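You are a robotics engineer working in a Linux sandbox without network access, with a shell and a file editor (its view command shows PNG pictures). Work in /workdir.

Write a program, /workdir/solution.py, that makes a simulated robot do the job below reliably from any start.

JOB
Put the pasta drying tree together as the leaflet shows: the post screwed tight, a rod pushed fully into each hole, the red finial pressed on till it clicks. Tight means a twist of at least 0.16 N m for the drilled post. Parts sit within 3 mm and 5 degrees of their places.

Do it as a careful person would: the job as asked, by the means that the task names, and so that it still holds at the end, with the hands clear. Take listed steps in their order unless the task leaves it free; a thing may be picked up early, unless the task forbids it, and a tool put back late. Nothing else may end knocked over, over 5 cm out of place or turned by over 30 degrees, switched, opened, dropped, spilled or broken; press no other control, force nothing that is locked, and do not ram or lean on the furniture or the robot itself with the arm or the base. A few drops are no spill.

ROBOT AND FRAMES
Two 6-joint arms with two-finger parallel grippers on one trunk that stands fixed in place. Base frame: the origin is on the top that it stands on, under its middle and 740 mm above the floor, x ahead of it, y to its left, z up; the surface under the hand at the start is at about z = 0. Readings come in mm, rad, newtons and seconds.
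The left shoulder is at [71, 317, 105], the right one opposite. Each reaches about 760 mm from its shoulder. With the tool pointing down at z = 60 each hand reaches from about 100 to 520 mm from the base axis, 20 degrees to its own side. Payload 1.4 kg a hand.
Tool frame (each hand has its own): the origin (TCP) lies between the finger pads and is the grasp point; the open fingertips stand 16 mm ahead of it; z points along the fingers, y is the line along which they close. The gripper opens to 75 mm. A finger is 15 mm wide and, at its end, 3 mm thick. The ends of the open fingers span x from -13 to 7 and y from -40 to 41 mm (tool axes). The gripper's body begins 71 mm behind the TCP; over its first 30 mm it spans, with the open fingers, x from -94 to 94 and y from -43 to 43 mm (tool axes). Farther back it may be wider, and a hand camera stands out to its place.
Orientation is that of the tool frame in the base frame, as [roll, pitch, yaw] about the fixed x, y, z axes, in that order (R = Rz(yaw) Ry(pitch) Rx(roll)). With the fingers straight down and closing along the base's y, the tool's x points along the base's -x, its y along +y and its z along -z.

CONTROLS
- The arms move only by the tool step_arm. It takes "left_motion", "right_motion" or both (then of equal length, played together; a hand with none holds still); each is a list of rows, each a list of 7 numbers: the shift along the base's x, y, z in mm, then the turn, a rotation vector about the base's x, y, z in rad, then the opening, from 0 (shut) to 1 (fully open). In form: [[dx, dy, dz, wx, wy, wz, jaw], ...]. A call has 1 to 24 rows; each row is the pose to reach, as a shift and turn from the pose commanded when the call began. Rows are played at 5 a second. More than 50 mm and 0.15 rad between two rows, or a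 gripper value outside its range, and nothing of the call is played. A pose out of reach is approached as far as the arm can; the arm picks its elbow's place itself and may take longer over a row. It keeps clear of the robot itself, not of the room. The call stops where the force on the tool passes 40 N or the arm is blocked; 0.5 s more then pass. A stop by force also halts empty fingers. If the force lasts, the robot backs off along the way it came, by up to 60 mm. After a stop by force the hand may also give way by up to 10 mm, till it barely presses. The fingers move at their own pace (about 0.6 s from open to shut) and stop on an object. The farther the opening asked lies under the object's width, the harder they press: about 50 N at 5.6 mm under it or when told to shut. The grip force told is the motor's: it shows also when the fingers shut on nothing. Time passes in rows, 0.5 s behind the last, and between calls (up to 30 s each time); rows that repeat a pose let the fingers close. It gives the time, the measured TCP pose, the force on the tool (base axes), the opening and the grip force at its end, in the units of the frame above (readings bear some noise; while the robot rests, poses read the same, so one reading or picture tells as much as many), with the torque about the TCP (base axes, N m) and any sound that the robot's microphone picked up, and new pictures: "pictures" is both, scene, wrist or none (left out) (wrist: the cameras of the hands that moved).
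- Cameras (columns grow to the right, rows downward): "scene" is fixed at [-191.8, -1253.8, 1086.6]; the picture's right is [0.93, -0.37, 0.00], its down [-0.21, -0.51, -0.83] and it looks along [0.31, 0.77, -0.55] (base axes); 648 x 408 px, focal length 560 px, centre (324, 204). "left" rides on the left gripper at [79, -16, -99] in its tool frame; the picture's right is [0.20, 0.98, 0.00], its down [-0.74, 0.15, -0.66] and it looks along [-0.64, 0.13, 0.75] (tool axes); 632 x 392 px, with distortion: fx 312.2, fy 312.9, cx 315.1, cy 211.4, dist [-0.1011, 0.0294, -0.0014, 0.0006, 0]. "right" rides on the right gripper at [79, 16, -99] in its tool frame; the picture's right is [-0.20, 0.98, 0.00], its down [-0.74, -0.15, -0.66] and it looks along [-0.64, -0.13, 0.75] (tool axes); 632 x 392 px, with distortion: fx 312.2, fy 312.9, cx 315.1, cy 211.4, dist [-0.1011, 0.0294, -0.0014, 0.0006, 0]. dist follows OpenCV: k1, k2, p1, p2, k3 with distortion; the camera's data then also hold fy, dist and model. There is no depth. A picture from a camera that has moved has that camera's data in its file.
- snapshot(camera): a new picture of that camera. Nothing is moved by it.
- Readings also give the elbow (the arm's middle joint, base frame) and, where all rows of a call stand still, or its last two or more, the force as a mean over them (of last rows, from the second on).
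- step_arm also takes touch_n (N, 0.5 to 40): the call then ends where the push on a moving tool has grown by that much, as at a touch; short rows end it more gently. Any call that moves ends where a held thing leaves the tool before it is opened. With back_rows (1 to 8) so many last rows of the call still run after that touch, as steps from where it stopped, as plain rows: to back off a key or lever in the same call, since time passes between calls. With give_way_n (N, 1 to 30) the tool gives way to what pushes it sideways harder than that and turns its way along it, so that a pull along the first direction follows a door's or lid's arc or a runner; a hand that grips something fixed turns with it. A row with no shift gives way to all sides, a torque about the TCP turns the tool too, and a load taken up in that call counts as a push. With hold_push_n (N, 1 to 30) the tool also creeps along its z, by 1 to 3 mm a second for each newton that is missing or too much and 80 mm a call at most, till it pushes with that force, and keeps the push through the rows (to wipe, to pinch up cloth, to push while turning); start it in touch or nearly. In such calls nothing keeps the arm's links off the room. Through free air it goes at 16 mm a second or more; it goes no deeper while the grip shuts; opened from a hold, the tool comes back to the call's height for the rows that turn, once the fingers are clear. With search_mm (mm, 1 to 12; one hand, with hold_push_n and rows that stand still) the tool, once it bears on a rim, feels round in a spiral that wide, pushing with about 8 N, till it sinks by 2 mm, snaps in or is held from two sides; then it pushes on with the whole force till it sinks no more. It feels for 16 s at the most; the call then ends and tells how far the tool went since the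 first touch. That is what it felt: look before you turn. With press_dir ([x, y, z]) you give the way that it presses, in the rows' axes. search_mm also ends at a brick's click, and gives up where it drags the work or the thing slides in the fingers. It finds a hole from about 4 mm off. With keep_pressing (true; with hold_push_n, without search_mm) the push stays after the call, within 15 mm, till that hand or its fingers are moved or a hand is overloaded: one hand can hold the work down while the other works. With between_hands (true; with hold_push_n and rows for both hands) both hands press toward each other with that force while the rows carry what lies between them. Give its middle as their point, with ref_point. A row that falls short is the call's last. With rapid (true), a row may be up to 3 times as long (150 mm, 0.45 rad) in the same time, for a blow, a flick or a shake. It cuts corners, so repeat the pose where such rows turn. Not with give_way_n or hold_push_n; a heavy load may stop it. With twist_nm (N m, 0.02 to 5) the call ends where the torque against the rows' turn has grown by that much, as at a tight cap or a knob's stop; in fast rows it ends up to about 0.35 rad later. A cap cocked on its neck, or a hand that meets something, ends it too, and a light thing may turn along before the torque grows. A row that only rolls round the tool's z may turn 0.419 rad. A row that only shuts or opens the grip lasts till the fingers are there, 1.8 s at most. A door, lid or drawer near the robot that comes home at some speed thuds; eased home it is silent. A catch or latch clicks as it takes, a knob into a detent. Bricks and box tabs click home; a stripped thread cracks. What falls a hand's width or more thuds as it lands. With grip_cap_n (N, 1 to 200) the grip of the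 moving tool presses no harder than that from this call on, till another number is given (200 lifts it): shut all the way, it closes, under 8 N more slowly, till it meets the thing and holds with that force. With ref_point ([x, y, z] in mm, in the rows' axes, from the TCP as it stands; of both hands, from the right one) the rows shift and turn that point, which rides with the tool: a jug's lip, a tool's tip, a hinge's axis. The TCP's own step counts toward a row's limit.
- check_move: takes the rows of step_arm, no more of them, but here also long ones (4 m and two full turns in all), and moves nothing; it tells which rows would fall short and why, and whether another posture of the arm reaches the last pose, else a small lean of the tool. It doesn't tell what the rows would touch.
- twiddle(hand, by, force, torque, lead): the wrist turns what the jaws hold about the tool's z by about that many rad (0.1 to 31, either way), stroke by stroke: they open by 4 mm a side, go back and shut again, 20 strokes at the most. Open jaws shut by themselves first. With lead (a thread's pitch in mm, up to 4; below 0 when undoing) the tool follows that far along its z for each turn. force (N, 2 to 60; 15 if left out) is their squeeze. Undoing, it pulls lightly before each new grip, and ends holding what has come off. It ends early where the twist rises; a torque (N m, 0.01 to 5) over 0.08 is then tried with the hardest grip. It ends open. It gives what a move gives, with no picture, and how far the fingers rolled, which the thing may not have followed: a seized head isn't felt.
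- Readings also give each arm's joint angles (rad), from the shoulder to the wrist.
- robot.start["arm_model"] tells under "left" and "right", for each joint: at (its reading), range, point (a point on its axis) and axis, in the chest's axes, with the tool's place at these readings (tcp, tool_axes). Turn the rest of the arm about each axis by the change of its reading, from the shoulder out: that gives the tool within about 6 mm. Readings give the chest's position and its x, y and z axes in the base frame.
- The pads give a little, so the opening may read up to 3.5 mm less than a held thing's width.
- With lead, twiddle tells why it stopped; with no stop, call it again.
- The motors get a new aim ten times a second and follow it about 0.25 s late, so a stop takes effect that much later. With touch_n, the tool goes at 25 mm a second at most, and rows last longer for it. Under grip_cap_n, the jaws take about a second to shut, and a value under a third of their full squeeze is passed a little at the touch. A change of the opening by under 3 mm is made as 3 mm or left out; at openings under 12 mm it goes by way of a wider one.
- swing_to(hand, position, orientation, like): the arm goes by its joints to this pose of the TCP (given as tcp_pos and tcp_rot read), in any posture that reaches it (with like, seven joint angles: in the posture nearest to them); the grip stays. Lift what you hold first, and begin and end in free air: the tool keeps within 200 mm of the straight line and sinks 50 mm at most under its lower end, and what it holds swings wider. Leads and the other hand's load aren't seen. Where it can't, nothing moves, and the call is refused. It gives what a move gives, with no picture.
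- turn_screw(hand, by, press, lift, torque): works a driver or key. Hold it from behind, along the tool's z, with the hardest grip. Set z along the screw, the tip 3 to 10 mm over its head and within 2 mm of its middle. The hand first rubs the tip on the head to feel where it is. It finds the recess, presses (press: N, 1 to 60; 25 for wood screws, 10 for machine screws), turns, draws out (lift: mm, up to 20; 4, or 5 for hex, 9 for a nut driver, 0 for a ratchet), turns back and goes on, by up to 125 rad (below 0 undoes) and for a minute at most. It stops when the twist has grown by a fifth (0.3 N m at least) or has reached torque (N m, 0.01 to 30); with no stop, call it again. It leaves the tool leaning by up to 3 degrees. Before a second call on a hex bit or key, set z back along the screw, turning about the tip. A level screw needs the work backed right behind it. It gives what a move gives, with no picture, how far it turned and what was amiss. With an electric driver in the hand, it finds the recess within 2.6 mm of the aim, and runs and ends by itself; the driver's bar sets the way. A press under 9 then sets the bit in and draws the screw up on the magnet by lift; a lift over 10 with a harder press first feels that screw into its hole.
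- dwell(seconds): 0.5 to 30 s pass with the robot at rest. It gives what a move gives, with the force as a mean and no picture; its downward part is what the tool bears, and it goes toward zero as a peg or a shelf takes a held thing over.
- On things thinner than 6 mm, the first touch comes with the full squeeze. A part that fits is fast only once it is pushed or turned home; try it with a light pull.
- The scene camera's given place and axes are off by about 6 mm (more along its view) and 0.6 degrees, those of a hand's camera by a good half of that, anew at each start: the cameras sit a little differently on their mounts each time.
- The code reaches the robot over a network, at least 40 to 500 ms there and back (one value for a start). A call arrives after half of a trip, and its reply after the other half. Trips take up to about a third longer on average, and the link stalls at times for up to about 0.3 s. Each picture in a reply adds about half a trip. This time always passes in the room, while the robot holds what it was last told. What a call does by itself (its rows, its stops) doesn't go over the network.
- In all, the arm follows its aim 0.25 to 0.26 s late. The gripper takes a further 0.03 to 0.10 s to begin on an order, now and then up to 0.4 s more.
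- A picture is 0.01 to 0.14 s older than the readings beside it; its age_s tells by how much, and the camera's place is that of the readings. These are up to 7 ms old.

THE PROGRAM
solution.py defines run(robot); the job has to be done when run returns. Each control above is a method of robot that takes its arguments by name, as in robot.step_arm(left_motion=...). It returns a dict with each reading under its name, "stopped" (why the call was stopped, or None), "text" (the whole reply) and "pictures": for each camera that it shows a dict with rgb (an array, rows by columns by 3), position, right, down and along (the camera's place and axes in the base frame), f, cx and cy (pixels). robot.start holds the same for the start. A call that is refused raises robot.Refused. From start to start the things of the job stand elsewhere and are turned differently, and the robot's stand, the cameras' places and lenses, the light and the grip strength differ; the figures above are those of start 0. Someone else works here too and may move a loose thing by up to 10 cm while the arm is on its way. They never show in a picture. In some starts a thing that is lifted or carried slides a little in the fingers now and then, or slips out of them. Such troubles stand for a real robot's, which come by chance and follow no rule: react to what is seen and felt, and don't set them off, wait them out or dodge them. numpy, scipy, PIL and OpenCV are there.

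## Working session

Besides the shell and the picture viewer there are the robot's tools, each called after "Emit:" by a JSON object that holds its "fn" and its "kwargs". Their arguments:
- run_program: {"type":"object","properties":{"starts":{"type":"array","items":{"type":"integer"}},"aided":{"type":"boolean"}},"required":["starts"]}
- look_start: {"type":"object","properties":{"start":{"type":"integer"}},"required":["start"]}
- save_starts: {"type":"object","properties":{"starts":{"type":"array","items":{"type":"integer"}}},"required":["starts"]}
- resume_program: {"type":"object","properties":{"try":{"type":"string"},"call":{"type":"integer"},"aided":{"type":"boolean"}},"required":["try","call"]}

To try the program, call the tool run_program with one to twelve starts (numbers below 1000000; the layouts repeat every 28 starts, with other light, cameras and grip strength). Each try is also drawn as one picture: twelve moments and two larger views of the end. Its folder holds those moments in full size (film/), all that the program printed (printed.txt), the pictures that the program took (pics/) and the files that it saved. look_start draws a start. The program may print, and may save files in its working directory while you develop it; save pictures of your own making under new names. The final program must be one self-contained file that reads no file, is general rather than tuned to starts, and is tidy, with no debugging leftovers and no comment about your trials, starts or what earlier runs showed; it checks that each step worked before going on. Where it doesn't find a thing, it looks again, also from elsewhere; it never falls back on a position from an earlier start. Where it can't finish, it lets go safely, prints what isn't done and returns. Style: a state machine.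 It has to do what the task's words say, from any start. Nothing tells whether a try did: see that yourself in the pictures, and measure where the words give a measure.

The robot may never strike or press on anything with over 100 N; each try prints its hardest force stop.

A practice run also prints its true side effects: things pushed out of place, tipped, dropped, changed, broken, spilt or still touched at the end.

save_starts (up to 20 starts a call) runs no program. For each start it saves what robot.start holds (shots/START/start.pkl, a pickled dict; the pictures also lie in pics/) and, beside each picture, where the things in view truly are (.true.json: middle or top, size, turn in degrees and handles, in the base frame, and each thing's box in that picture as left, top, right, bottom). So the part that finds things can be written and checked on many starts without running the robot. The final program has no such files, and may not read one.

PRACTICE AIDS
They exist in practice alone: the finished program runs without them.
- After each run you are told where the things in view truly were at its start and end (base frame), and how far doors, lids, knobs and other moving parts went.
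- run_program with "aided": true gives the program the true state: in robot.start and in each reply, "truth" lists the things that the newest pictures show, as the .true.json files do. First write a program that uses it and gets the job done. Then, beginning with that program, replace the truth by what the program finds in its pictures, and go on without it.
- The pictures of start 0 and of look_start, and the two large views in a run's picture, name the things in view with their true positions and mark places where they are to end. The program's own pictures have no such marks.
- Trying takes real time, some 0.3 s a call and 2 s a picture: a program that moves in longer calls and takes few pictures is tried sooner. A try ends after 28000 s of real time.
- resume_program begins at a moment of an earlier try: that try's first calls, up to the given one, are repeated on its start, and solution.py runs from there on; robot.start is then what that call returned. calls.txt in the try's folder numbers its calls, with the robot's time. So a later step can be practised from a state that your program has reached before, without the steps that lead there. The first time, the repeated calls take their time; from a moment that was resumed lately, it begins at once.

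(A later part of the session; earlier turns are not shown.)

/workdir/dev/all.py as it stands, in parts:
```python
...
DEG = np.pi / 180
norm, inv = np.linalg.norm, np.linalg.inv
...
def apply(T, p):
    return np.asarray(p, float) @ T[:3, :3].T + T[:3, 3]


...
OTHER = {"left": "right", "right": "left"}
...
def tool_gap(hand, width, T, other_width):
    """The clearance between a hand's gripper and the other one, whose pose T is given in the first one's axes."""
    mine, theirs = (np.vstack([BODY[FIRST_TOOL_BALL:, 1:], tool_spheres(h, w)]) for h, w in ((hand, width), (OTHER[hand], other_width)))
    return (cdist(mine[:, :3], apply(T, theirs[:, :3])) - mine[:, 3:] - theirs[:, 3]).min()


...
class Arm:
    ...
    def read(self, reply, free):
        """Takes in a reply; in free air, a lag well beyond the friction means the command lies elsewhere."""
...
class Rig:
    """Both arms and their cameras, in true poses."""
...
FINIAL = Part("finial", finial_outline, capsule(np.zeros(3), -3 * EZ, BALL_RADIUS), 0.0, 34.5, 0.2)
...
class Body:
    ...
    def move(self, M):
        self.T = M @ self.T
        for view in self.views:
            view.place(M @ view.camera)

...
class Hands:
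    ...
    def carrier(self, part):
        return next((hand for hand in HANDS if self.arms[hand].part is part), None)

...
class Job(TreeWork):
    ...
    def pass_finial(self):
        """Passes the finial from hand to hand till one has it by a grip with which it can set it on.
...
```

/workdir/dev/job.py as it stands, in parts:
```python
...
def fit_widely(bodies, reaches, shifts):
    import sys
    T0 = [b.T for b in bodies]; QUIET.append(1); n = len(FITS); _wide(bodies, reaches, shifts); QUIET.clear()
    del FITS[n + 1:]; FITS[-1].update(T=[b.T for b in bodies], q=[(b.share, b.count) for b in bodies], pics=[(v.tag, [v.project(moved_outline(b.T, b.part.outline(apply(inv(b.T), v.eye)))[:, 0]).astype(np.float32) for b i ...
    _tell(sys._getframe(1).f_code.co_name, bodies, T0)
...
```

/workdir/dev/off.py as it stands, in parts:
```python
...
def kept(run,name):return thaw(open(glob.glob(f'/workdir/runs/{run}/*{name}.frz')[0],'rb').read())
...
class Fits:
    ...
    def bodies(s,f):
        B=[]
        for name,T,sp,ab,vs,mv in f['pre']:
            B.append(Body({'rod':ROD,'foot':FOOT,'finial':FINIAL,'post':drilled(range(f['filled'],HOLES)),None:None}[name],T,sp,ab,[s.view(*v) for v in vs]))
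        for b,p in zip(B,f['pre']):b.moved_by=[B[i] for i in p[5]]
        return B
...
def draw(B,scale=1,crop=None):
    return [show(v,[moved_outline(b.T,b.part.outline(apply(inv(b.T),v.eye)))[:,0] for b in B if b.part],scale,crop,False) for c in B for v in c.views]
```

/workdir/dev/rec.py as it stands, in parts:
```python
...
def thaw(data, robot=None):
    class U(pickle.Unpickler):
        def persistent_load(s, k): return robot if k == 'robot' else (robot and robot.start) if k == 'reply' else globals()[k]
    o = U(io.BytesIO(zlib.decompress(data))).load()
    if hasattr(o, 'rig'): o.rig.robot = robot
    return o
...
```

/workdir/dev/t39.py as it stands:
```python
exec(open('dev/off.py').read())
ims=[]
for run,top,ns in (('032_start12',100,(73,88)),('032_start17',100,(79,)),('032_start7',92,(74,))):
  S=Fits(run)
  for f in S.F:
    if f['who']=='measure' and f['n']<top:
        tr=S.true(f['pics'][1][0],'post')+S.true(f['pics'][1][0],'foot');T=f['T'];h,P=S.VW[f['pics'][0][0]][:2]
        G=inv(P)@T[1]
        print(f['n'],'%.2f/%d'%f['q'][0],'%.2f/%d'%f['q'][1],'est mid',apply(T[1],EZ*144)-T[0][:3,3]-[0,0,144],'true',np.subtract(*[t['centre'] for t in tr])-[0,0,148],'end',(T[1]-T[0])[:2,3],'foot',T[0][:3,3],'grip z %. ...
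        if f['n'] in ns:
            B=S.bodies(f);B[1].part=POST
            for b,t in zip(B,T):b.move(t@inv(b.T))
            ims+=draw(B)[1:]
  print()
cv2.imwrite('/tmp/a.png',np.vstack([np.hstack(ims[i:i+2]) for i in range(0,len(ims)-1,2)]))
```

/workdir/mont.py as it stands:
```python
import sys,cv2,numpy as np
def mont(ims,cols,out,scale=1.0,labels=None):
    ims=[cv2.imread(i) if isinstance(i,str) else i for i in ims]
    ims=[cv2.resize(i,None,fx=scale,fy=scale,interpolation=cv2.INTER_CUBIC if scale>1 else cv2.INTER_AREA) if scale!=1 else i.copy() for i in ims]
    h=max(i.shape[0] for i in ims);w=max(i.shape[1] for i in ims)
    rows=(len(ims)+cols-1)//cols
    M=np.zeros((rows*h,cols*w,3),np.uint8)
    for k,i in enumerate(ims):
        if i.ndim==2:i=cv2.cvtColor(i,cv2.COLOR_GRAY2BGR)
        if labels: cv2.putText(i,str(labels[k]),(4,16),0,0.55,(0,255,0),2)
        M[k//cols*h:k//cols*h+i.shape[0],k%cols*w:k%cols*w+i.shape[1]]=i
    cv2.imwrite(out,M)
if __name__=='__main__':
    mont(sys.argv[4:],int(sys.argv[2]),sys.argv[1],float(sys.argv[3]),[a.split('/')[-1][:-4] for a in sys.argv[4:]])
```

View /tmp/a.png

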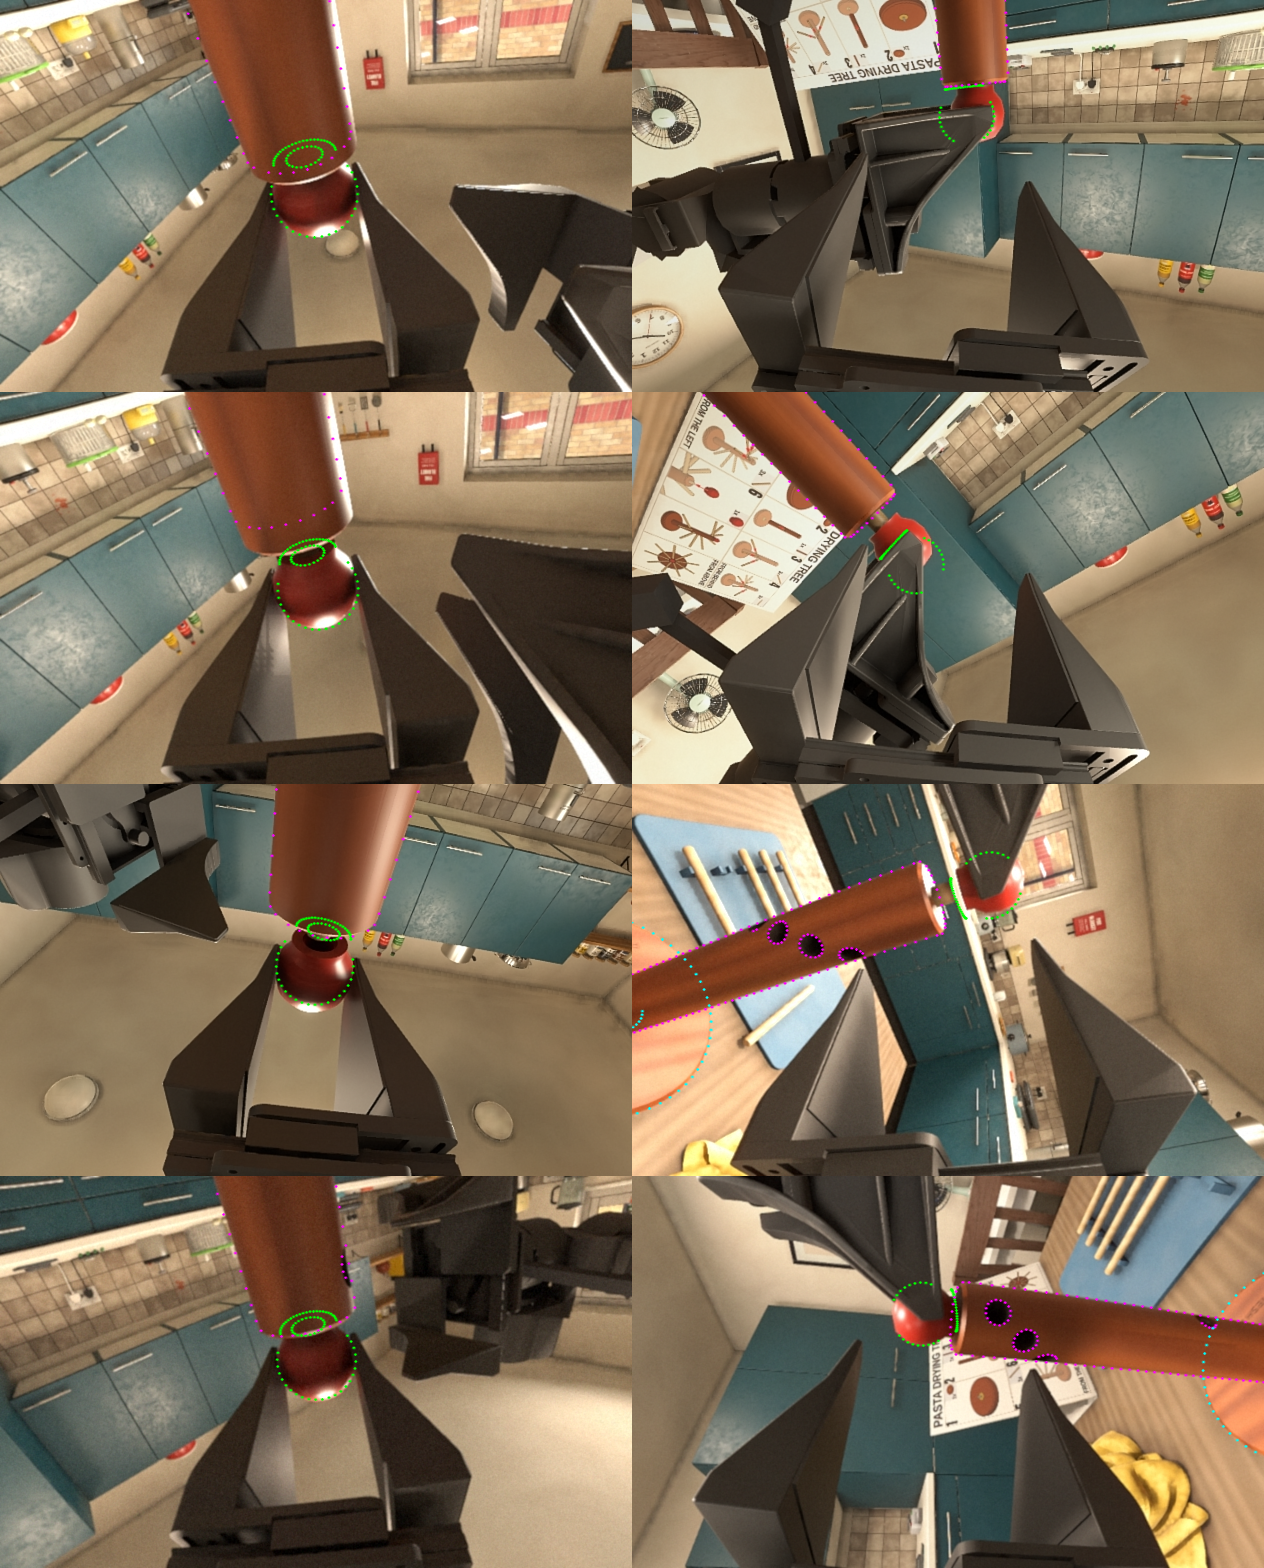

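```bash
cd /workdir && sed -i "s/if f\['who'\]=='measure' and/if f['pre'][0][0]=='foot' and/" dev/t39.py && sed -i "s/FITS\[-1\].update(T=/FITS[-1].update(who=sys._getframe(1).f_code.co_name, T=/" dev/job.py && python3 dev/t39.py
```

```text
66 0.93/62 0.96/70 est mid [ 2.3  1.5 33.3] true [-1.  1. 33.] end [1.5 5.8] foot [254.4 204.1  19.9] grip z 151.9 slack 0.68
71 0.94/61 0.97/74 est mid [ 2.8  0.9 19.8] true [-1. -1. 19.] end [0.4 0.2] foot [254.5 203.1  19.6] grip z 152.1 slack 0.69
74 0.82/51 0.99/79 est mid [ 8.3 -1.5  0.8] true [-1. -1.  5.] end [ 5.1 -3.1] foot [247.7 205.2  20.5] grip z 155.8 slack 0.66
77 0.92/44 0.97/77 est mid [1.4 1.  0.6] true [0. 0. 5.] end [-1.2  0.7] foot [255.7 202.9  20.5] grip z 156.0 slack 0.81
82 0.91/62 0.97/68 est mid [ 5.6  6.7 33.1] true [ 3.  5. 32.] end [ 6.9 14.5] foot [252.6 198.9  19.4] grip z 151.7 slack 0.86
87 0.97/62 0.99/69 est mid [ 2.7  1.9 22. ] true [-1.  0. 22.] end [1.7 3.9] foot [252.8 198.   19.7] grip z 152.3 slack 0.90
92 0.97/65 0.99/67 est mid [ 3.6  1.1 24.9] true [ 0. -1. 25.] end [2.  2.5] foot [253.1 197.6  19.6] grip z 152.2 slack 0.91
97 0.97/64 0.99/67 est mid [ 4.1  1.2 26. ] true [ 1. -1. 26.] end [3.  3.9] foot [253.1 197.7  19.6] grip z 152.2 slack 0.90

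65 0.81/57 0.94/75 est mid [ 1.6  1.6 34.3] true [ 1.  1. 31.] end [-0.5  0. ] foot [320.4 218.2  21.3] grip z 148.5 slack 0.71
70 0.84/54 0.93/77 est mid [ 6.3  0.8 19.2] true [ 3. -1. 17.] end [ 3.5 -0.9] foot [316.4 216.4  20.7] grip z 150.1 slack 0.64
74 0.87/54 0.94/77 est mid [ 1.5  0.8 20.5] true [-1. -1. 18.] end [-0.4 -0.3] foot [318.1 216.3  20.7] grip z 149.8 slack 0.63
77 0.88/37 0.94/79 est mid [-2.9  2.3  2.8] true [-1.  1.  5.] end [-4.6  2.5] foot [321.9 216.8  22.4] grip z 153.1 slack 0.59
80 0.90/37 0.91/78 est mid [-1.2  2.6  2.8] true [-2.  1.  4.] end [-4.1  2.5] foot [320.5 214.5  22.3] grip z 153.5 slack 0.71
85 0.89/62 0.97/75 est mid [ 3.7  2.4 32. ] true [ 2.  2. 29.] end [5.9 6.8] foot [319.2 213.   21.1] grip z 149.3 slack 0.77
90 0.92/59 0.95/75 est mid [ 2.3  1.9 23.3] true [ 0.  0. 20.] end [0.6 2.1] foot [318.4 212.4  20.6] grip z 148.9 slack 0.80
95 0.92/58 0.93/75 est mid [ 2.9  0.6 20.2] true [ 1. -1. 18.] end [2.1 1.3] foot [319.3 212.1  20.9] grip z 149.8 slack 0.78

65 0.89/67 0.92/80 est mid [-3.3  0.9 35.4] true [-2. -2. 35.] end [-10.5  -5.1] foot [269.9 -96.8  22.4] grip z 148.4 slack 0.39
70 0.88/61 0.91/85 est mid [ 2.3 -2.6 17.9] true [ 2. -3. 18.] end [ 0.7 -3.1] foot [268.3 -94.6  22.7] grip z 148.8 slack 0.27
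73 0.86/59 0.96/88 est mid [ 3.5 -3.3 17.4] true [ 1.  0. 19.] end [ 1.8 -4.2] foot [266.2 -90.6  22.8] grip z 149.5 slack 0.28
77 0.85/60 0.94/84 est mid [ 1.3  3.8 20.9] true [-1.  4. 21.] end [-0.9  3.2] foot [266.3 -95.5  22.7] grip z 149.0 slack 0.29
80 0.89/63 0.92/84 est mid [-4.3  2.2 20.5] true [-1.  0. 20.] end [-3.9  2.7] foot [273.9 -96.4  22.1] grip z 148.3 slack 0.27
84 0.90/65 0.93/84 est mid [ 4.2  1.3 21. ] true [ 6. -2. 20.] end [2.4 0.4] foot [270.  -97.5  22.5] grip z 148.1 slack 0.29
88 0.94/67 0.93/85 est mid [ 3.4 -0.7 19.8] true [ 2. -2. 20.] end [ 1.6 -0.9] foot [267.  -96.7  22.5] grip z 148.5 slack 0.27
91 0.84/54 0.94/88 est mid [1.  1.4 8.8] true [ 1. -1.  8.] end [-1.8  2.1] foot [268.3 -96.9  22.6] grip z 147.7 slack 0.24
Traceback (most recent call last):
  File "/workdir/dev/t39.py", line 15, in <module>
    cv2.imwrite('/tmp/a.png',np.vstack([np.hstack(ims[i:i+2]) for i in range(0,len(ims)-1,2)]))
                             ~~~~~~~~~^^^^^^^^^^^^^^^^^^^^^^^^^^^^^^^^^^^^^^^^^^^^^^^^^^^^^^^^
ValueError: need at least one array to concatenate
```

```bash
cd /workdir && cat > dev/t38.py <<'E'
exec(open('dev/off.py').read())
for f in sorted(glob.glob('runs/032_start*/*pass_finial.frz')):
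    J=thaw(open(f,'rb').read());g=J.carrier(FINIAL);G=J.arms[g].grip
    pitch=np.arctan2(-G[2,2],-G[0,2])
    print(f[9:23],g,'pitch',round(pitch/DEG),'skew',G[1,2].round(2),G[:3,3],J.arms[g].width)
S=Fits('032_start7')
J=kept('032_start7','256_recover');g=J.carrier(FINIAL);a,b=J.arms[g],J.arms[OTHER[g]]
print(inv(a.pose)@b.pose,a.width,b.width,tool_gap(g,a.width,inv(a.pose)@b.pose,58),apply(inv(b.pose)@a.pose,a.grip[:3,3]))
for i in range(250,257):
    r=S.L[i][2]
    if 'left_tcp_pos' in r: print(i,S.L[i][0],r['left_tcp_pos'],r['right_tcp_pos'],r['left_grip_width'],r['right_grip_width'])
ims=[]
for f in S.F:
    if 240<f['n']<275 and len(f['pre'])==3 and f['pre'][0][0]=='finial':
        B=S.bodies(f)
        for b,t in zip(B,f['T']):b.move(t@inv(b.T))
        print(f['n'],f['q'][0],(f['T'][0]-f['pre'][0][1])[:3,3]);ims+=draw(B) if f['n']==254 else []
cv2.imwrite('/tmp/a.png',np.hstack(ims))
E
python3 dev/t38.py
```

```text
start12/cp_301 left pitch 59 skew -0.01 [-0.2  0.   6.7] 33.7
start12/cp_311 right pitch -139 skew -0.0 [-7.1 -0.  10.6] 33.7
start12/cp_323 left pitch 14 skew -0.01 [-0.2  0.   7.6] 33.3
start12/cp_332 left pitch 12 skew -0.01 [1.7 0.1 5.9] 33.3
start12/cp_340 left pitch 12 skew -0.02 [1.8 0.1 5.7] 33.3
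start12/cp_348 left pitch 12 skew -0.02 [1.8 0.1 5.9] 33.3
start12/cp_391 right pitch -22 skew -0.0 [-4.6 -0.  10.2] 34.0
start17/cp_263 left pitch 150 skew -0.0 [-3.4 -0.   9. ] 34.2
start17/cp_319 left pitch 0 skew -0.29 [-4.2  0.   8.5] 34.4
start17/cp_327 left pitch 0 skew -0.29 [-4.2 -0.3  8.2] 34.4
start17/cp_362 left pitch 26 skew -0.0 [0.6 0.  7.3] 34.0
start17/cp_369 left pitch 28 skew 0.02 [-0.6  0.1  8. ] 34.0
start17/cp_377 left pitch 28 skew 0.02 [-0.9  0.3  8.5] 34.0
start17/cp_385 left pitch 28 skew 0.03 [-0.9  0.4  8.7] 34.0
start7/cp_238_ left pitch 61 skew -0.01 [-1.   0.   6.6] 34.2
start7/cp_247_ right pitch -139 skew -0.0 [-1.8  0.   3.7] 33.8
start7/cp_265_ right pitch -139 skew -0.0 [-1.8  0.   3.7] 33.8
start7/cp_277_ left pitch 29 skew 0.01 [-2.6 -0.   7.6] 33.4
[[-0.7  0.6  0.2  0.3]
 [-0.2  0.2 -1.  38.2]
 [-0.6 -0.8 -0.  -3.3]
 [ 0.   0.   0.   1. ]] 33.8 0.0 4.75365677709102 [  3.8 -12.8  36.5]
250 step_arm [223.0, 215.2, 269.8] [214.3, 162.4, 144.0] 58.1 33.8
251 step_arm [187.8, 173.0, 191.2] [214.6, 162.4, 143.8] 58.1 33.8
255 step_arm [217.8, 164.7, 156.6] [235.1, 156.9, 132.5] 58.1 33.8
256 step_arm [217.6, 160.3, 156.8] [233.6, 162.8, 133.8] 0.0 33.8
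243 (np.float64(0.8970588235294118), 61) [-2.1  4.6  5.5]
254 (np.float64(0.9285714285714286), 52) [-1.2 -4.6  0.8]
273 (np.float64(0.94), 47) [ 1.9 -4.   0. ]
```

```bash
cd /workdir && wc src/*.py && cat src/i_job.py
```

```text
   213   1029   6697 src/a_geom.py
   286   1961  14242 src/b_model.py
   236   1499  11812 src/c_motion.py
    35    270   2076 src/d_survey.py
   622   4382  32496 src/e_vision.py
   164   1189   9214 src/f_world.py
   285   1725  14855 src/g_hands.py
   215   1553  12784 src/h_tree.py
   578   3463  30950 src/i_job.py
  2634  17071 135126 total


# -------------------------------------------------------------------- the job

SITE_NEAR, SITE_FAR = np.array([325.0, 100.0]), np.array([370.0, 170.0])
THREAD_TURN, FREE_DEPTH, PATIENCE, MOST_STEPS = 1100 * DEG, 4.0, 7, 300


def foot_capsules(T):
    return [moved_capsule(T, capsule([x, -y, -12], [x, y, -12], 12))
            for x, y in (FOOT_RADIUS - 10) * ring(20)[:10, :2]]


class Job(TreeWork):
    """The state machine: each state is a method that returns the next state."""

    def __init__(self, robot):
        super().__init__(robot)
        self.foot = self.site = self.finial = self.around = self.entry = self.needed = None
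        self.rods, self.last_seen = [], np.array([330.0, 0, 0])
        self.standing = self.retightened = self.heard = self.clicked = False
        self.screwed = self.allowed = 0.0
        self.setbacks = collections.Counter()

    def neighbours(self):
        things = [c for rod in self.rods for c in ROD.capsules(rod)] + foot_capsules(self.post if self.standing else self.foot)
        return things + ([] if self.finial is None else FINIAL.capsules(self.finial))

    def downward(self, T):
        """The way around a lying cylinder that points down."""
        return heading(-self.world.up @ T[:3, :3])

    def best_rods(self, views):
        rods = sorted(find_rods(views), key=lambda rod: -rod.share)
        return [rod.T for rod in rods[:HOLES - self.filled]]

    def survey(self):
        shots = survey(self.rig)
        sightings, spots = calibrate({hand: arm.model for hand, arm in self.arms.items()}, shots)
        if sightings.min() < 100:
            raise Trouble("the cameras show too little to measure the arms by")
        self.rig.take(self.rig.reply)
        views, world = [shot[3] for shot in shots], self.world
        world.up = upright(views)
        self.foot = (find_foot(views) or self.search(find_foot, self.last_seen)).T
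        world.base = self.foot[:3, 3] - FOOT_HEIGHT * world.up
        world.clutter = clutter_spheres(spots, world.height(spots))
        post, ball = find_lying_post(views), find_ball(views)
        self.post, self.finial, self.rods = post and post.T, ball and ball.T, self.best_rods(views)
        #: say('  found', post is not None, ball is not None, len(self.rods), sightings)
        return self.fetch_post

    def next_task(self):
        """The state that follows from how far the job has come."""
        if not self.standing:
            return self.set_post if self.carrier(POST) else self.fetch_post
        if not self.tight:
            return self.screw_post
        if self.filled < HOLES:
            return self.turn_tree if self.proud is None else self.check_rod
        if not self.retightened:
            return self.retighten
        if not self.crowned:
            return self.pass_finial if self.carrier(FINIAL) else self.fetch_finial
        return self.finish if self.clicked else self.press_finial

    # The post

    def fetch_post(self):
        if self.post is None:
            self.post = self.search(find_lying_post, self.last_seen).T
        T, self.post, self.last_seen = self.post, None, apply(self.post, EZ * 150)
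        self.world.things["loose post"] = POST.capsules(T)
        grasps = [Grasp(abs(along - 150) / 60 + abs(lean) + abs(pitch - 0.1),
                        crosswise(along, self.downward(T) + lean, pitch, 0), -65 * EZ, POST_JAW)
                  for along in (120, 150, 180) for lean in (0, -0.3, 0.3, -0.6, 0.6) for pitch in (-0.1, 0.1, 0.3, 0.5)]
        plans = [(self.plan_pick(hand, POST, T, grasps, self.neighbours()), hand) for hand in HANDS]
        plans = [(grasp.cost + abs(norm(self.foot[:3, 3] - ARM_BASE[hand]) - 430) / 150, grasp, hand) for grasp, hand in plans if grasp]
        if not plans:
            raise Trouble("the post is out of reach")
        _, grasp, hand = min(plans, key=lambda plan: plan[0])
        self.pick(hand, Body(BARE_POST, T, [3, 3, 3, 0.02, 0.02, 0.1], EZ * 150), POST, grasp)
        return self.set_post

    def set_post(self):
        """Stands the post on the foot's stud."""
        hand, world, up = self.carrier(POST), self.world, self.world.up
        arm = self.arms[hand]

        def over(height, turn):
            return pose(frame_along(up) @ rot(EZ * turn), self.foot[:3, 3] + up * height) @ inv(arm.grip)

        def ease(turn):
            T = over(0, turn)
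            paths = [world.approach(hand, T, back, 10, 0.1, held=NOTHING, other=NOTHING, floor=25)
                     for back in (45 * up @ T[:3, :3], POST_BACK)]
            return sum(-9 if path is None else slack(path).min() - 0.3 * abs(path[0, 4]) for path in paths)

        def measure():
            post, foot = self.in_hand(hand), Body(FOOT, self.foot, [5, 5, 2.5, 0.005, 0.005, 0])
            fit_widely([foot, post, trusted(self.look(hand)), loose(self.look(OTHER[hand]))], (12, 8, 4, 2, 1.5), ROUND_ABOUT)
            if not foot.plain(0.5):
                self.foot = self.search(find_foot, self.foot[:3, 3]).T
                raise Trouble("the foot isn't where it was")
            if not post.plain():
                raise Trouble("the post isn't seen in the hand")
            grip = inv(arm.pose) @ post.T
            self.post = pose(self.stood_up(post.T)[:3, :3], foot.T[:3, 3])
            self.foot = shifted(self.foot, across((foot.T - self.foot)[:3, 3], up))
            return shifted(self.post, up * STUD_LENGTH) @ inv(grip), up, grip[:3, 3]

        self.stand_aside(OTHER[hand])
        self.go(hand, world.reach(hand, over(40, max(np.arange(0, 360, 10) * DEG, key=ease))), floor=35)
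        facing = unit(arm.pose[:2, 2])
        self.look_at(OTHER[hand], np.vstack([apply(self.foot, 70 * ring(6)), self.foot[:3, 3] + 130 * up]), 230,
                     lambda o: 2 * abs(elevation(o) - 0.5) + abs(unit(o[:2]) @ facing))
        self.enter(hand, measure, (4.5, 4.5, 4.5))
        self.standing, self.screwed = True, 0.0
        self.place_tree(self.post)
        self.leave(hand, Grasp(0, None, POST_BACK, POST_JAW))
        self.holder = nearer_hand(self.post[:3, 3])
        self.pusher, mirror = OTHER[self.holder], [1, SIDE[self.holder]]
        self.site = np.clip(self.post[:2, 3] * mirror, SITE_NEAR, SITE_FAR) * mirror
        return self.screw_post

    def to_site(self, most):
        """A step of at most this length towards the place where both arms can work on the tree."""
        away = np.r_[self.site - self.post[:2, 3], 0]
        return unit(away) * min(norm(away), most)

    def screw_post(self):
        """Turns the post till it drags the pressed-down foot round, which takes well over the twist asked for.

        If glare hides the foot's grain, it turns far longer than the thread is."""
        hand, (turn, (height, yaw, pitch)) = self.best_stroke(np.pi, self.to_site(12))
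        self.stand_aside(hand)
        self.withdraw(OTHER[hand])
        for share in (0.65, 0.5, 0.35, 0.2):
            poses = [on_post(self.post, height, yaw - turn * (0.5 + t), pitch) for t in np.linspace(-share, share, 8)]
            watch = self.watching_place(OTHER[hand], poses, apply(self.post, FOOT_RADIUS * ring(8)), 250,
                                        lambda o: 2 * abs(elevation(o) - 0.7), ["post"])
            if watch is not None:
                break
        self.go(OTHER[hand], watch, OPEN)
        view = self.look(OTHER[hand])
        grain, press = None, 3.0
        for _ in range(30):
            post, foot = self.see_tree(view)
            before, grain = grain, foot_grain(view, foot.T, POST.capsules(post.T))
            if before is not None:
                dragged, match = grain_turn(before, grain)
                self.screwed += turn - dragged
                #: (V > 1 or dragged > 0.2) and say('  screwed', self.screwed / DEG, dragged / DEG, 'gap', (post.T - foot.T)[:3, 3] @ self.world.up, *[t[1:3] for t in last_true(self, 'post', 'foot')])
                unseen = match < 0.5 and self.screwed > 2 * THREAD_TURN
                if unseen or dragged > 25 * DEG and (self.screwed > THREAD_TURN or press > 10):
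                    self.tight = True
                    return self.find_tree
                press = press + 4 if dragged > 25 * DEG else 0.0 if self.screwed > 1.6 * THREAD_TURN else press
            turn, place = self.plan_stroke(hand, np.pi, self.to_site(12), True) or (0, None)
            if not turn:
                raise Trouble("no room to turn the post")
            self.stroke(hand, (turn, place), press, self.to_site(12))
            view = self.look(OTHER[hand])
        raise Trouble("the post doesn't get tight")

    def find_tree(self):
        """Looks at the tree afresh, to learn where it stands and how its holes are turned."""
        self.stand_aside(self.holder)
        near = heading(ARM_BASE[self.pusher] - self.post[:3, 3]) + self.world.random.normal(0, 0.15)
        views = [self.look_at(self.pusher, apply(self.post, [EZ * 0, EZ * POST_LENGTH]), 330,
                              lambda o: 2 * angle(o, level(near + side) + 0.5 * EZ), ["post", "rods"]) for side in (-0.5, 0.5)]
        foot = find_foot(views) or self.search(find_foot, self.post[:3, 3])
        self.foot, self.last_seen = foot.T, foot.T[:3, 3]
        self.place_tree(pose(self.post[:3, :3], foot.T[:3, 3]))
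        if not self.tight and vote(views, apply(self.post, np.outer(range(60, 260, 10), EZ)), stained).mean() < 0.25:
            self.standing, self.post, self.world.things["post"] = False, None, []
        else:
            self.see_tree(*views, swing=np.pi * self.tight)
        return self.next_task()

    # The rods

    def turn_tree(self):
        """Slides and turns the tree till the next hole faces a way in which the arms are strong."""
        grip = inv(lengthwise(0).T)
        phases = SIDE[self.pusher] * np.arange(60, 140, 4) * DEG - self.filled * HOLE_STEP
        forces = [self.plan_push(pose(rot(EZ * phase), np.r_[self.site, self.post[2, 3]]), grip)[0] for phase in phases]
        goal = phases[ndimage.gaussian_filter1d(forces, 2.5, mode="constant").argmax()]
        for strokes in range(8):
            left = (heading(self.post[:3, 0]) - goal + 0.5) % (2 * np.pi) - 0.5
            away = self.to_site(40)
            #: V > 1 and say('  left', left / DEG, away, max(forces), *[t[1:3] for t in last_true(self, 'post', 'foot')])
            if abs(left) < 0.08 and norm(away) < 14:
                break
            self.shift_tree(left, away)
        for hand in HANDS:
            self.withdraw(hand)
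        return self.find_tree if strokes > 2 else self.pass_rod if self.carrier(ROD) else self.fetch_rod

    def fetch_rod(self):
        if not self.rods:
            self.rods = self.search(self.best_rods, self.last_seen)
        plans, rods = [], self.rods
        for (i, T), hand in itertools.product(enumerate(rods), HANDS):
            grasps = [Grasp(abs(along) / 30 + 1.5 * abs(lean) + abs(pitch),
                            end @ crosswise(along, self.downward(T @ end) + lean, pitch, 7.5), -60 * EZ, ROD_JAW)
                      for end in (np.eye(4), FLIP) for along in (0, -20, 20, -55, 55)
                      for lean in (0, -0.2, 0.2, -0.4, 0.4) for pitch in (0, -0.25, 0.25, -0.5, 0.5)]
            self.rods = rods[:i] + rods[i + 1:]
            grasp = self.plan_pick(hand, ROD, T, grasps, self.neighbours())
            if grasp:
                plans.append((grasp.cost + 0.5 * (hand == self.pusher) + norm((T - self.post)[:3, 3]) / 1000, T, self.rods, hand, grasp))
        if not plans:
            self.rods = []
            raise Trouble("no rod is within reach")
        _, T, self.rods, hand, grasp = min(plans, key=lambda plan: plan[0])
        self.last_seen = T[:3, 3]
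        self.pick(hand, Body(ROD, T, [4, 1.5, 4, 0.01, 0.04, 0]), ROD, grasp)
        return self.pass_rod

    def pass_over(self, giver, offer, then):
        meeting = self.plan_meeting(giver, offer)
        if meeting is None:
            return self.grip_afresh
        self.hand_over(giver, *meeting)
        return then

    def pass_rod(self):
        """Passes the rod from hand to hand till the pusher has it lengthwise."""
        giver, random = self.carrier(ROD), self.world.random
        grip = self.arms[giver].grip
        if giver == self.pusher and abs(grip[2, 2]) > 0.9 and grip[2, 3] > 15:
            self.arms[giver].carry(ROD, grip @ FLIP if grip[2, 2] > 0 else grip)
            return self.hold_post

        def offer():
            end = FLIP if random.random() < 0.5 else np.eye(4)
            if giver == self.holder or random.random() < 0.5:
                grasp = lengthwise(random.uniform(0, 2 * np.pi))
            else:
                T = crosswise(random.choice([-60, 60]), random.uniform(0, 2 * np.pi), random.uniform(-0.5, 0.5), 4)
                grasp = Grasp(0.0, T, -50 * EZ, ROD_JAW)
            return grasp._replace(T=end @ grasp.T, cost=0.5 * abs((grip @ end @ grasp.T)[1, 1]))

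        return self.pass_over(giver, offer, self.pass_rod)

    def hold_post(self):
        grip = self.arms[self.pusher].grip if self.proud is None else inv(lengthwise(0, LONG_TAIL).T)
        self.allowed, place, self.around = self.plan_push(self.post, grip)
        #: V > 1 and say('  plan', self.allowed, np.array(place or 0), self.around, 'hole', heading((self.post @ hole_frame(self.filled))[:3, 2]) / DEG)
        if not self.allowed:
            raise Trouble("the next hole is out of reach")
        palm = self.world.body(self.holder, ik(self.holder, on_post(self.post, *place)), POST_JAW, NOTHING)
        if self.world.gaps(self.pusher, self.arms[self.pusher].q, other=palm, things={}, floor=0) < 25:
            self.stand_aside(self.pusher)
        self.grip_post(self.holder, *place)
        return self.start_rod if self.proud is None else self.regrip_rod

    def start_rod(self):
        """Sets the rod's tip into the mouth of the next hole."""
        hand, k = self.pusher, self.filled
        arm, grips = self.arms[hand], []
        ready = seated_rod(k, HOLE_DEPTH) @ pose(rot(EZ * self.around))

        def measure():
            view, rod, bodies = self.look(hand), self.in_hand(hand), self.tree_bodies(0.03)
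            fit_together([rod, trusted(view)], (16, 7, 3, 1.5))
            if hand not in self.rig.touching:
                grips.append(inv(arm.pose) @ rod.T)
            view.screens += ROD.capsules(rod.T)
            fit_together(bodies + [trusted(view)], (10, 6, 3, 2, 1.5, 1))
            if not (rod.plain(0.5) and bodies[0].plain()):
                raise Trouble("rod and hole aren't seen together")
            #: V > 2 and say('   tip in tool', rod_ends(grips[-1])[0], 'hole', apply(bodies[0].T, hole_mouth(k)), heading((bodies[0].T @ hole_frame(k))[:3, 2]) / DEG)
< truncated lines 286-309 >
...  axes, out, tip, first = self.entry
        held, point = holder.q, apply(inv(holder.pose) @ pusher.pose, tip)
        force, depth, sliding = 8.0, first, None if self.proud is None else self.needed
        for _ in range(40):
            goal = pose(axes, apply(holder.pose, point) - out * (depth - first) - axes @ tip)
            self.rig.lean({self.pusher: (ik(self.pusher, goal), -out * force, tip),
                           self.holder: (held, out * force * HOLDER_SHARE, point)})
            before, depth = depth, first + (apply(holder.pose, point) - apply(pusher.pose, tip)) @ out
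            #: LOG.append('%.0f:%.0f' % (force, depth))
            if sliding or depth > first + 7:
                sliding, self.proud, pusher.grasp = sliding or force, max(HOLE_DEPTH - depth, 0), lengthwise(0, LONG_TAIL)
                self.needed = sliding
                pusher.carry()
            stalled = depth - before < 0.5 and (force >= self.allowed or depth > HOLE_DEPTH - 4 and force >= sliding + 4)
            if stalled or depth > HOLE_DEPTH + 10:
                break
            if depth - before < 3:
                force = min(max(force + 3, (self.needed or 0) - 3), self.allowed)
        #: say('  push', *LOG); LOG.clear()
        self.rig.relax(*HANDS)
        if not sliding:
            raise Trouble("the rod doesn't go in")
        self.let_go(self.pusher)
        self.withdraw(self.pusher)
        self.let_go(self.holder)
        return self.check_rod

    def see_rod(self, view):
        """Fits the tree with the rod that sticks in the next hole.

        Returns the post's pose, the rod's as if it were home, and how far it stands out, if its end shows."""
        bodies, halfway = self.tree_bodies(), 14.0
        rod = Body(ROD_SIDES, self.post @ seated_rod(self.filled, halfway), [0.3, 0.3, 0, 0.03, 0.03, 0], -EZ * 74, carrier=bodies[0])
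        fit_together(bodies + [rod, trusted(view)], (12, 6, 3, 2, 1.5))
        if not bodies[0].plain(0.5):
            raise Trouble("the tree isn't where it was")
        screens = view.screens + [c for body in bodies for c in body.part.capsules(body.T)]
        points, normal, offset, distinct = end_offsets(view, rod.T, 20, screens)
        slides, proud = np.arange(-60, 61), None
        if rod.plain(0.4, 10) and (distinct > 0.5).any():
            moves = (view.project(points[0] + np.outer(slides, rod.T[:3, 2])) - view.project(points[0])) @ normal[0]
            proud = halfway + np.interp(offset[0], moves, slides)
        return bodies[0].T, backed(rod.T, halfway), proud

    def check_rod(self):
        """Looks from the side at how far the rod stands out, till two looks, or one and the push, agree on whether it is home."""
        self.place_tree(self.post)
        T = self.post @ seated_rod(self.filled, self.proud)
        told = [self.proud]
        for rise in (0.9, 0.4, 1.3, 0.7, 1.1):
            view = self.look_at(self.pusher, apply(T, np.outer([-80, 75, 90, 105], EZ)), 200,
                                lambda o: 3 * abs(o @ T[:3, 2]) + 1.5 * abs(elevation(o) - rise), ["rod", "post"])
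            post, _, proud = self.see_rod(view)
            told += [] if proud is None or proud < -3.5 else [proud]
            home = np.array(told) < 2.6
            if max(home.sum(), (~home).sum()) > 1:
                break
        else:
            raise Trouble("the rod isn't seen in its hole")
        #: say('  rod', _n(self.rig), self.filled, 'needed', self.needed, 'of', self.allowed, 'proud', np.array(told), rise, [round(norm(np.array(t[1])[:2] - p[1][:2]) - 74, 1) for t in last_true(self, 'rod') for p in last_true(self, 'post') if abs(t[1][2] - 136 - 18 * self.filled) < 8])
        if home.sum() > 1:
            self.filled, self.proud = self.filled + 1, None
        else:
            self.proud = np.median(told)
            self.setback("the rod stands out")
        self.place_tree(post)
        return self.next_task() if self.proud is None else self.hold_post

    def retighten(self):
        """Drags the pressed-down foot round once more, in case the work on the rods has eased the thread."""
        hand, plan = self.best_stroke(0.6, np.zeros(3))
        self.stand_aside(OTHER[hand])
        self.stroke(hand, plan, 3.0, np.zeros(3))
        self.retightened = True
        self.see_tree(self.look(hand), swing=0.6)
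        return self.find_tree

    # The finial

    def fetch_finial(self):
        world = self.world
        if self.finial is None:
            self.finial = self.search(find_ball, self.last_seen).T
        centre, self.finial = self.finial[:3, 3], None
        hand, self.last_seen = nearer_hand(centre), centre
        near = heading(ARM_BASE[hand] - centre) + world.random.normal(0, 0.2)
        ways = [level(near + side) + 0.55 * EZ for side in (-1.3, 0, 1.3)] + [EZ]
        views = [self.look_at(hand, centre + 20 * ring(4), 150, lambda o: 3 * angle(o, way)) for way in ways]
        ball = find_ball(views)
        if ball is None:
            raise Trouble("the finial isn't where it was")
        cameras = [loose(view) for view in views[:-1]] + [trusted(views[-1])]
        fit_together([ball] + cameras, (4, 3, 2))
        T = with_collar([camera.views[0] for camera in cameras], ball.T[:3, 3]).T
        #: say('  finial', T[:3, 3], 'tilt', angle(T[:3, 2], world.up) / DEG, last_true(self, 'finial'))
        grasps, direct = [], self.crowning_pitches(hand)
        for pitch in PITCHES:
            detour = (pitch not in direct) * min(1 + 2 * abs(wrap(pitch - GIVING_PITCH)), 2 + 2 * abs(pitch - UPRIGHT_PITCH))
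            for around, skew in itertools.product(np.arange(0, 360, 6) * DEG, np.r_[0, 0, 0, np.arange(-5, 6) * 0.3]):
                grasp = on_finial(*world.random.uniform(-3, 3, 2) * DEG + [around, pitch], skew)
                x, y, z = world.up @ (T @ grasp.T)[:3, :3]
                if z < -0.6 and abs(y) < 0.3:
                    grasps.append(grasp._replace(cost=detour + abs(x + 0.45) + 3 * abs(y) + 5 * abs(skew)))
        grasp = self.plan_pick(hand, FINIAL, T, grasps, self.neighbours())
        if grasp is None:
            if self.post[1, 3] * SIDE[hand] > 90:
                self.shift_tree(0.2, -45 * SIDE[hand] * EY)
            raise Trouble("the finial is out of reach")
        self.pick(hand, Body(FINIAL, T, [2, 2, 2, 0, 0, 0]), FINIAL, grasp)
        return self.pass_finial if abs(grasp.T[2, 1]) < 0.4 else self.grip_afresh

    def pass_finial(self):
        """Passes the finial from hand to hand till one has it by a grip with which it can set it on.

        Such a grip is best taken from a hand that holds it from below."""
        giver, random = self.carrier(FINIAL), self.world.random
        if self.plan_crown(giver, self.arms[giver].grip) is not None:
            return self.set_finial
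        pitches = np.r_[self.crowning_pitches(OTHER[giver]), GIVING_PITCH + np.linspace(-0.25, 0.25, 4)]

        def offer():
            pitch = random.choice(pitches)
            return on_finial(random.choice([-1, 1]) * random.normal(np.pi / 2, 0.2), pitch)._replace(cost=3.0 * (pitch < -1))

        return self.pass_over(giver, offer, self.pass_finial)

    def set_finial(self):
        """Sets the finial on the post's peg. Its place in the hand is measured while the post doesn't hide it."""
        hand, up = self.carrier(FINIAL), self.world.up
        arm, top = self.arms[hand], EZ * (POST_LENGTH + PEG_LENGTH)

        def measure():
            view, finial, bodies = self.look(hand), self.in_hand(hand), self.tree_bodies()
            if (finial.T[:3, 3] - apply(self.post, top)) @ up > COLLAR_END + 15:
                fit_widely([finial, trusted(view)], (6, 3, 2, 1.5, 1), 4 * ring(6) @ frame_along(arm.pose[:3, 1]).T)
                if not finial.plain():
                    raise Trouble("the finial isn't seen in the hand")
                arm.carry(FINIAL, inv(arm.pose) @ finial.T)
            fit_widely(bodies + [trusted(view)], (10, 6, 3, 2, 1.5, 1), np.outer([-6, 6], up))
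            if not bodies[0].plain():
                raise Trouble("the post's top isn't seen")
            end, axes = apply(arm.grip, -EZ * COLLAR_END), turn_onto(finial.T[:3, 2], up) @ arm.pose[:3, :3]
            #: V > 1 and say('   finial', end, angle(finial.T[:3, 2], up) / DEG, *[t[1:] for t in last_true(self, 'finial', 'post')])
            return pose(axes, apply(bodies[0].T, top) - axes @ end), up, end

        self.stand_aside(OTHER[hand])
        self.go(hand, self.world.reach(hand, shifted(self.plan_crown(hand, arm.grip), 40 * up)))
        self.enter(hand, measure, (5.0, 4.0, 3.0))
        self.crowned = True
        self.leave(hand, Grasp(0, None, 10 * up @ arm.pose[:3, :3] - 40 * EZ, FINIAL_JAW))
        self.withdraw(hand)
        return self.press_finial

    def see_finial(self, hand):
        """The finial's pose on the peg as this hand sees it, and how far it is from home."""
        bodies = self.tree_bodies()
        finial = Body(FINIAL, self.post @ CROWN @ pose(p=4 * EZ), [1, 1, 6, 0.05, 0.05, 0], carrier=bodies[0])
        fit_together([finial, trusted(self.look(hand)), loose(self.look(OTHER[hand]))] + bodies, (10, 6, 3, 2, 1.5, 1))
        if bodies[0].plain(0.55) and vote([self.look(OTHER[hand])], apply(finial.T, 8 * ring(8)), red).mean() < 0.2:
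            self.crowned, self.last_seen = False, self.post[:3, 3]
        if not (self.crowned and finial.plain() and bodies[0].plain(0.55)):
            raise Trouble("the finial isn't seen on the post")
        #: say('   gap', (inv(bodies[0].T @ CROWN) @ finial.T)[:3, 3], last_true(self, 'finial', 'post'))
        return finial.T, (inv(bodies[0].T @ CROWN) @ finial.T)[2, 3]

    def press_finial(self):
        """Presses on the finial with shut fingertips, harder and harder till it clicks."""
        self.place_tree(self.post)
        up, top = self.world.up, apply(self.post @ CROWN, EZ * (BALL_TOP + 4))
        most, hand, axes, tip = self.plan_press(top)
        #: say('   press', most, hand, tip)
        arm = self.arms[hand]
        self.stand_aside(OTHER[hand])
        self.go(hand, self.world.reach(hand, pose(axes, top + 25 * up - axes @ tip)), 0.0)
        poses = [shifted(arm.pose, -depth * up) for depth in (0, 70, 140)]
        self.go(OTHER[hand], self.watching_place(OTHER[hand], poses, top - np.outer([0, 35, 70], up), 230,
                                                 lambda o: 2 * abs(elevation(o) - 0.1), ["post", "finial"]), OPEN, False)
        top = apply(self.see_finial(hand)[0], EZ * BALL_TOP)
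        arm.bias = np.zeros(6)
        self.rig.creep(hand, pose(axes, top + 3 * up - axes @ tip), up, tip)
        self.rig.touching.add(hand)
        arm.grasp = Grasp(0, None, 25 * up @ axes, 0.0)
        self.rig.press(hand, -4 * up, [-3 * up], tip)
        efforts = [(self.rig.lean, share) for share in np.linspace(0.3, 1, 6)] + [(self.rig.heave, share) for share in (1.2, 1.4, 1.6)]
        #: efforts = [(self.rig.lean, .25), (self.rig.lean, .4)] + [(self.rig.heave, s) for s in np.arange(.55, 1.2, .1)] + efforts[2:] + [(self.rig.heave, 1.8)]
        for exert, share in efforts:
            sunk = up * ((apply(arm.pose, tip) - top) @ up)
            try:
                exert({hand: (ik(hand, pose(axes, top + sunk - axes @ tip)), -share * most * up, tip)})
            finally:
                self.heard |= any(sound in self.rig.reply["text"] for sound in ("snap", "click"))
            #: say('   press', exert.__name__, share * most, apply(arm.pose, tip) - top, extra(self.rig.reply)); continue
            if self.heard:
                break
        self.rig.relax(hand)
        self.withdraw(hand)
        gap = self.see_finial(hand)[1]
        self.clicked, self.heard = gap < (2.5 if self.heard else 0.3), False
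        if not self.clicked:
            raise Trouble("the finial doesn't click home")
        return self.finish

    # Trouble and the end

    def setback(self, why):
        print(f"Trouble: {why}.")
        #: say('  TROUBLE', _n(self.rig), why, [(f.name, f.lineno) for f in traceback.extract_tb(getattr(why, '__traceback__', None))][1:])
        self.setbacks[self.stage()] += 1

    def stage(self):
        return self.standing, self.tight, self.filled, self.crowned

    def step(self, state):
        try:
            state = state()
        except (Trouble, self.rig.robot.Refused) as trouble:
            self.setback(trouble)
            state = self.recover
        return self.give_up if state and self.setbacks[self.stage()] > PATIENCE else state

    def free_hands(self):
        """Eases off, lets go of what isn't carried and backs away."""
        if self.rig.touching:
            self.rig.relax(*self.rig.touching)
        for hand in (self.pusher, self.holder):
            arm = self.arms[hand]
            if arm.part and not arm.holds(arm.part):
                self.last_seen = arm.pose[:3, 3]
                self.post = None if arm.part is POST else self.post
                arm.carry()
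            if arm.grasp and not arm.part:
                self.let_go(hand)
            self.withdraw(hand)
        self.rig.touching.clear()

    def put_back(self):
        for hand, arm in self.arms.items():
            if arm.part:
                self.post = self.post if self.standing else None
                self.lay_down(hand, self.neighbours())
                self.last_seen = arm.pose[:3, 3]

    def grip_afresh(self):
        self.setback("the grip is of no use")
        self.put_back()
        return self.next_task()

    def recover(self):
        self.free_hands()
        for hand in list(self.rig.jolted):
            self.rig.shake_down(hand)
        if self.setbacks[self.stage()] == 4:
            self.put_back()
        return self.survey if self.foot is None else self.find_tree if self.standing else self.next_task()

    def finish(self):
        for hand in HANDS:
            self.stand_aside(hand)
        print("The tree is put together.")

    def give_up(self):
        with contextlib.suppress(Trouble, self.rig.robot.Refused):
            self.free_hands()
        for hand in HANDS:
            with contextlib.suppress(Trouble, self.rig.robot.Refused):
                if self.arms[hand].part:
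                    self.lay_down(hand, self.neighbours())
                self.stand_aside(hand)
        undone = [("the post isn't screwed tight", not self.tight), (f"{HOLES - self.filled} rods aren't in", self.filled < HOLES),
                  ("the finial isn't pressed on", not self.clicked), ("the hands may not be clear", self.clicked)]
        print("Not done: " + "; ".join(text for text, true in undone if true) + ".")


def run(robot):
    job = Job(robot)
    state = job.survey
    for _ in range(MOST_STEPS):
        state = job.step(state)
        if state is None:
            return
    job.give_up()
```

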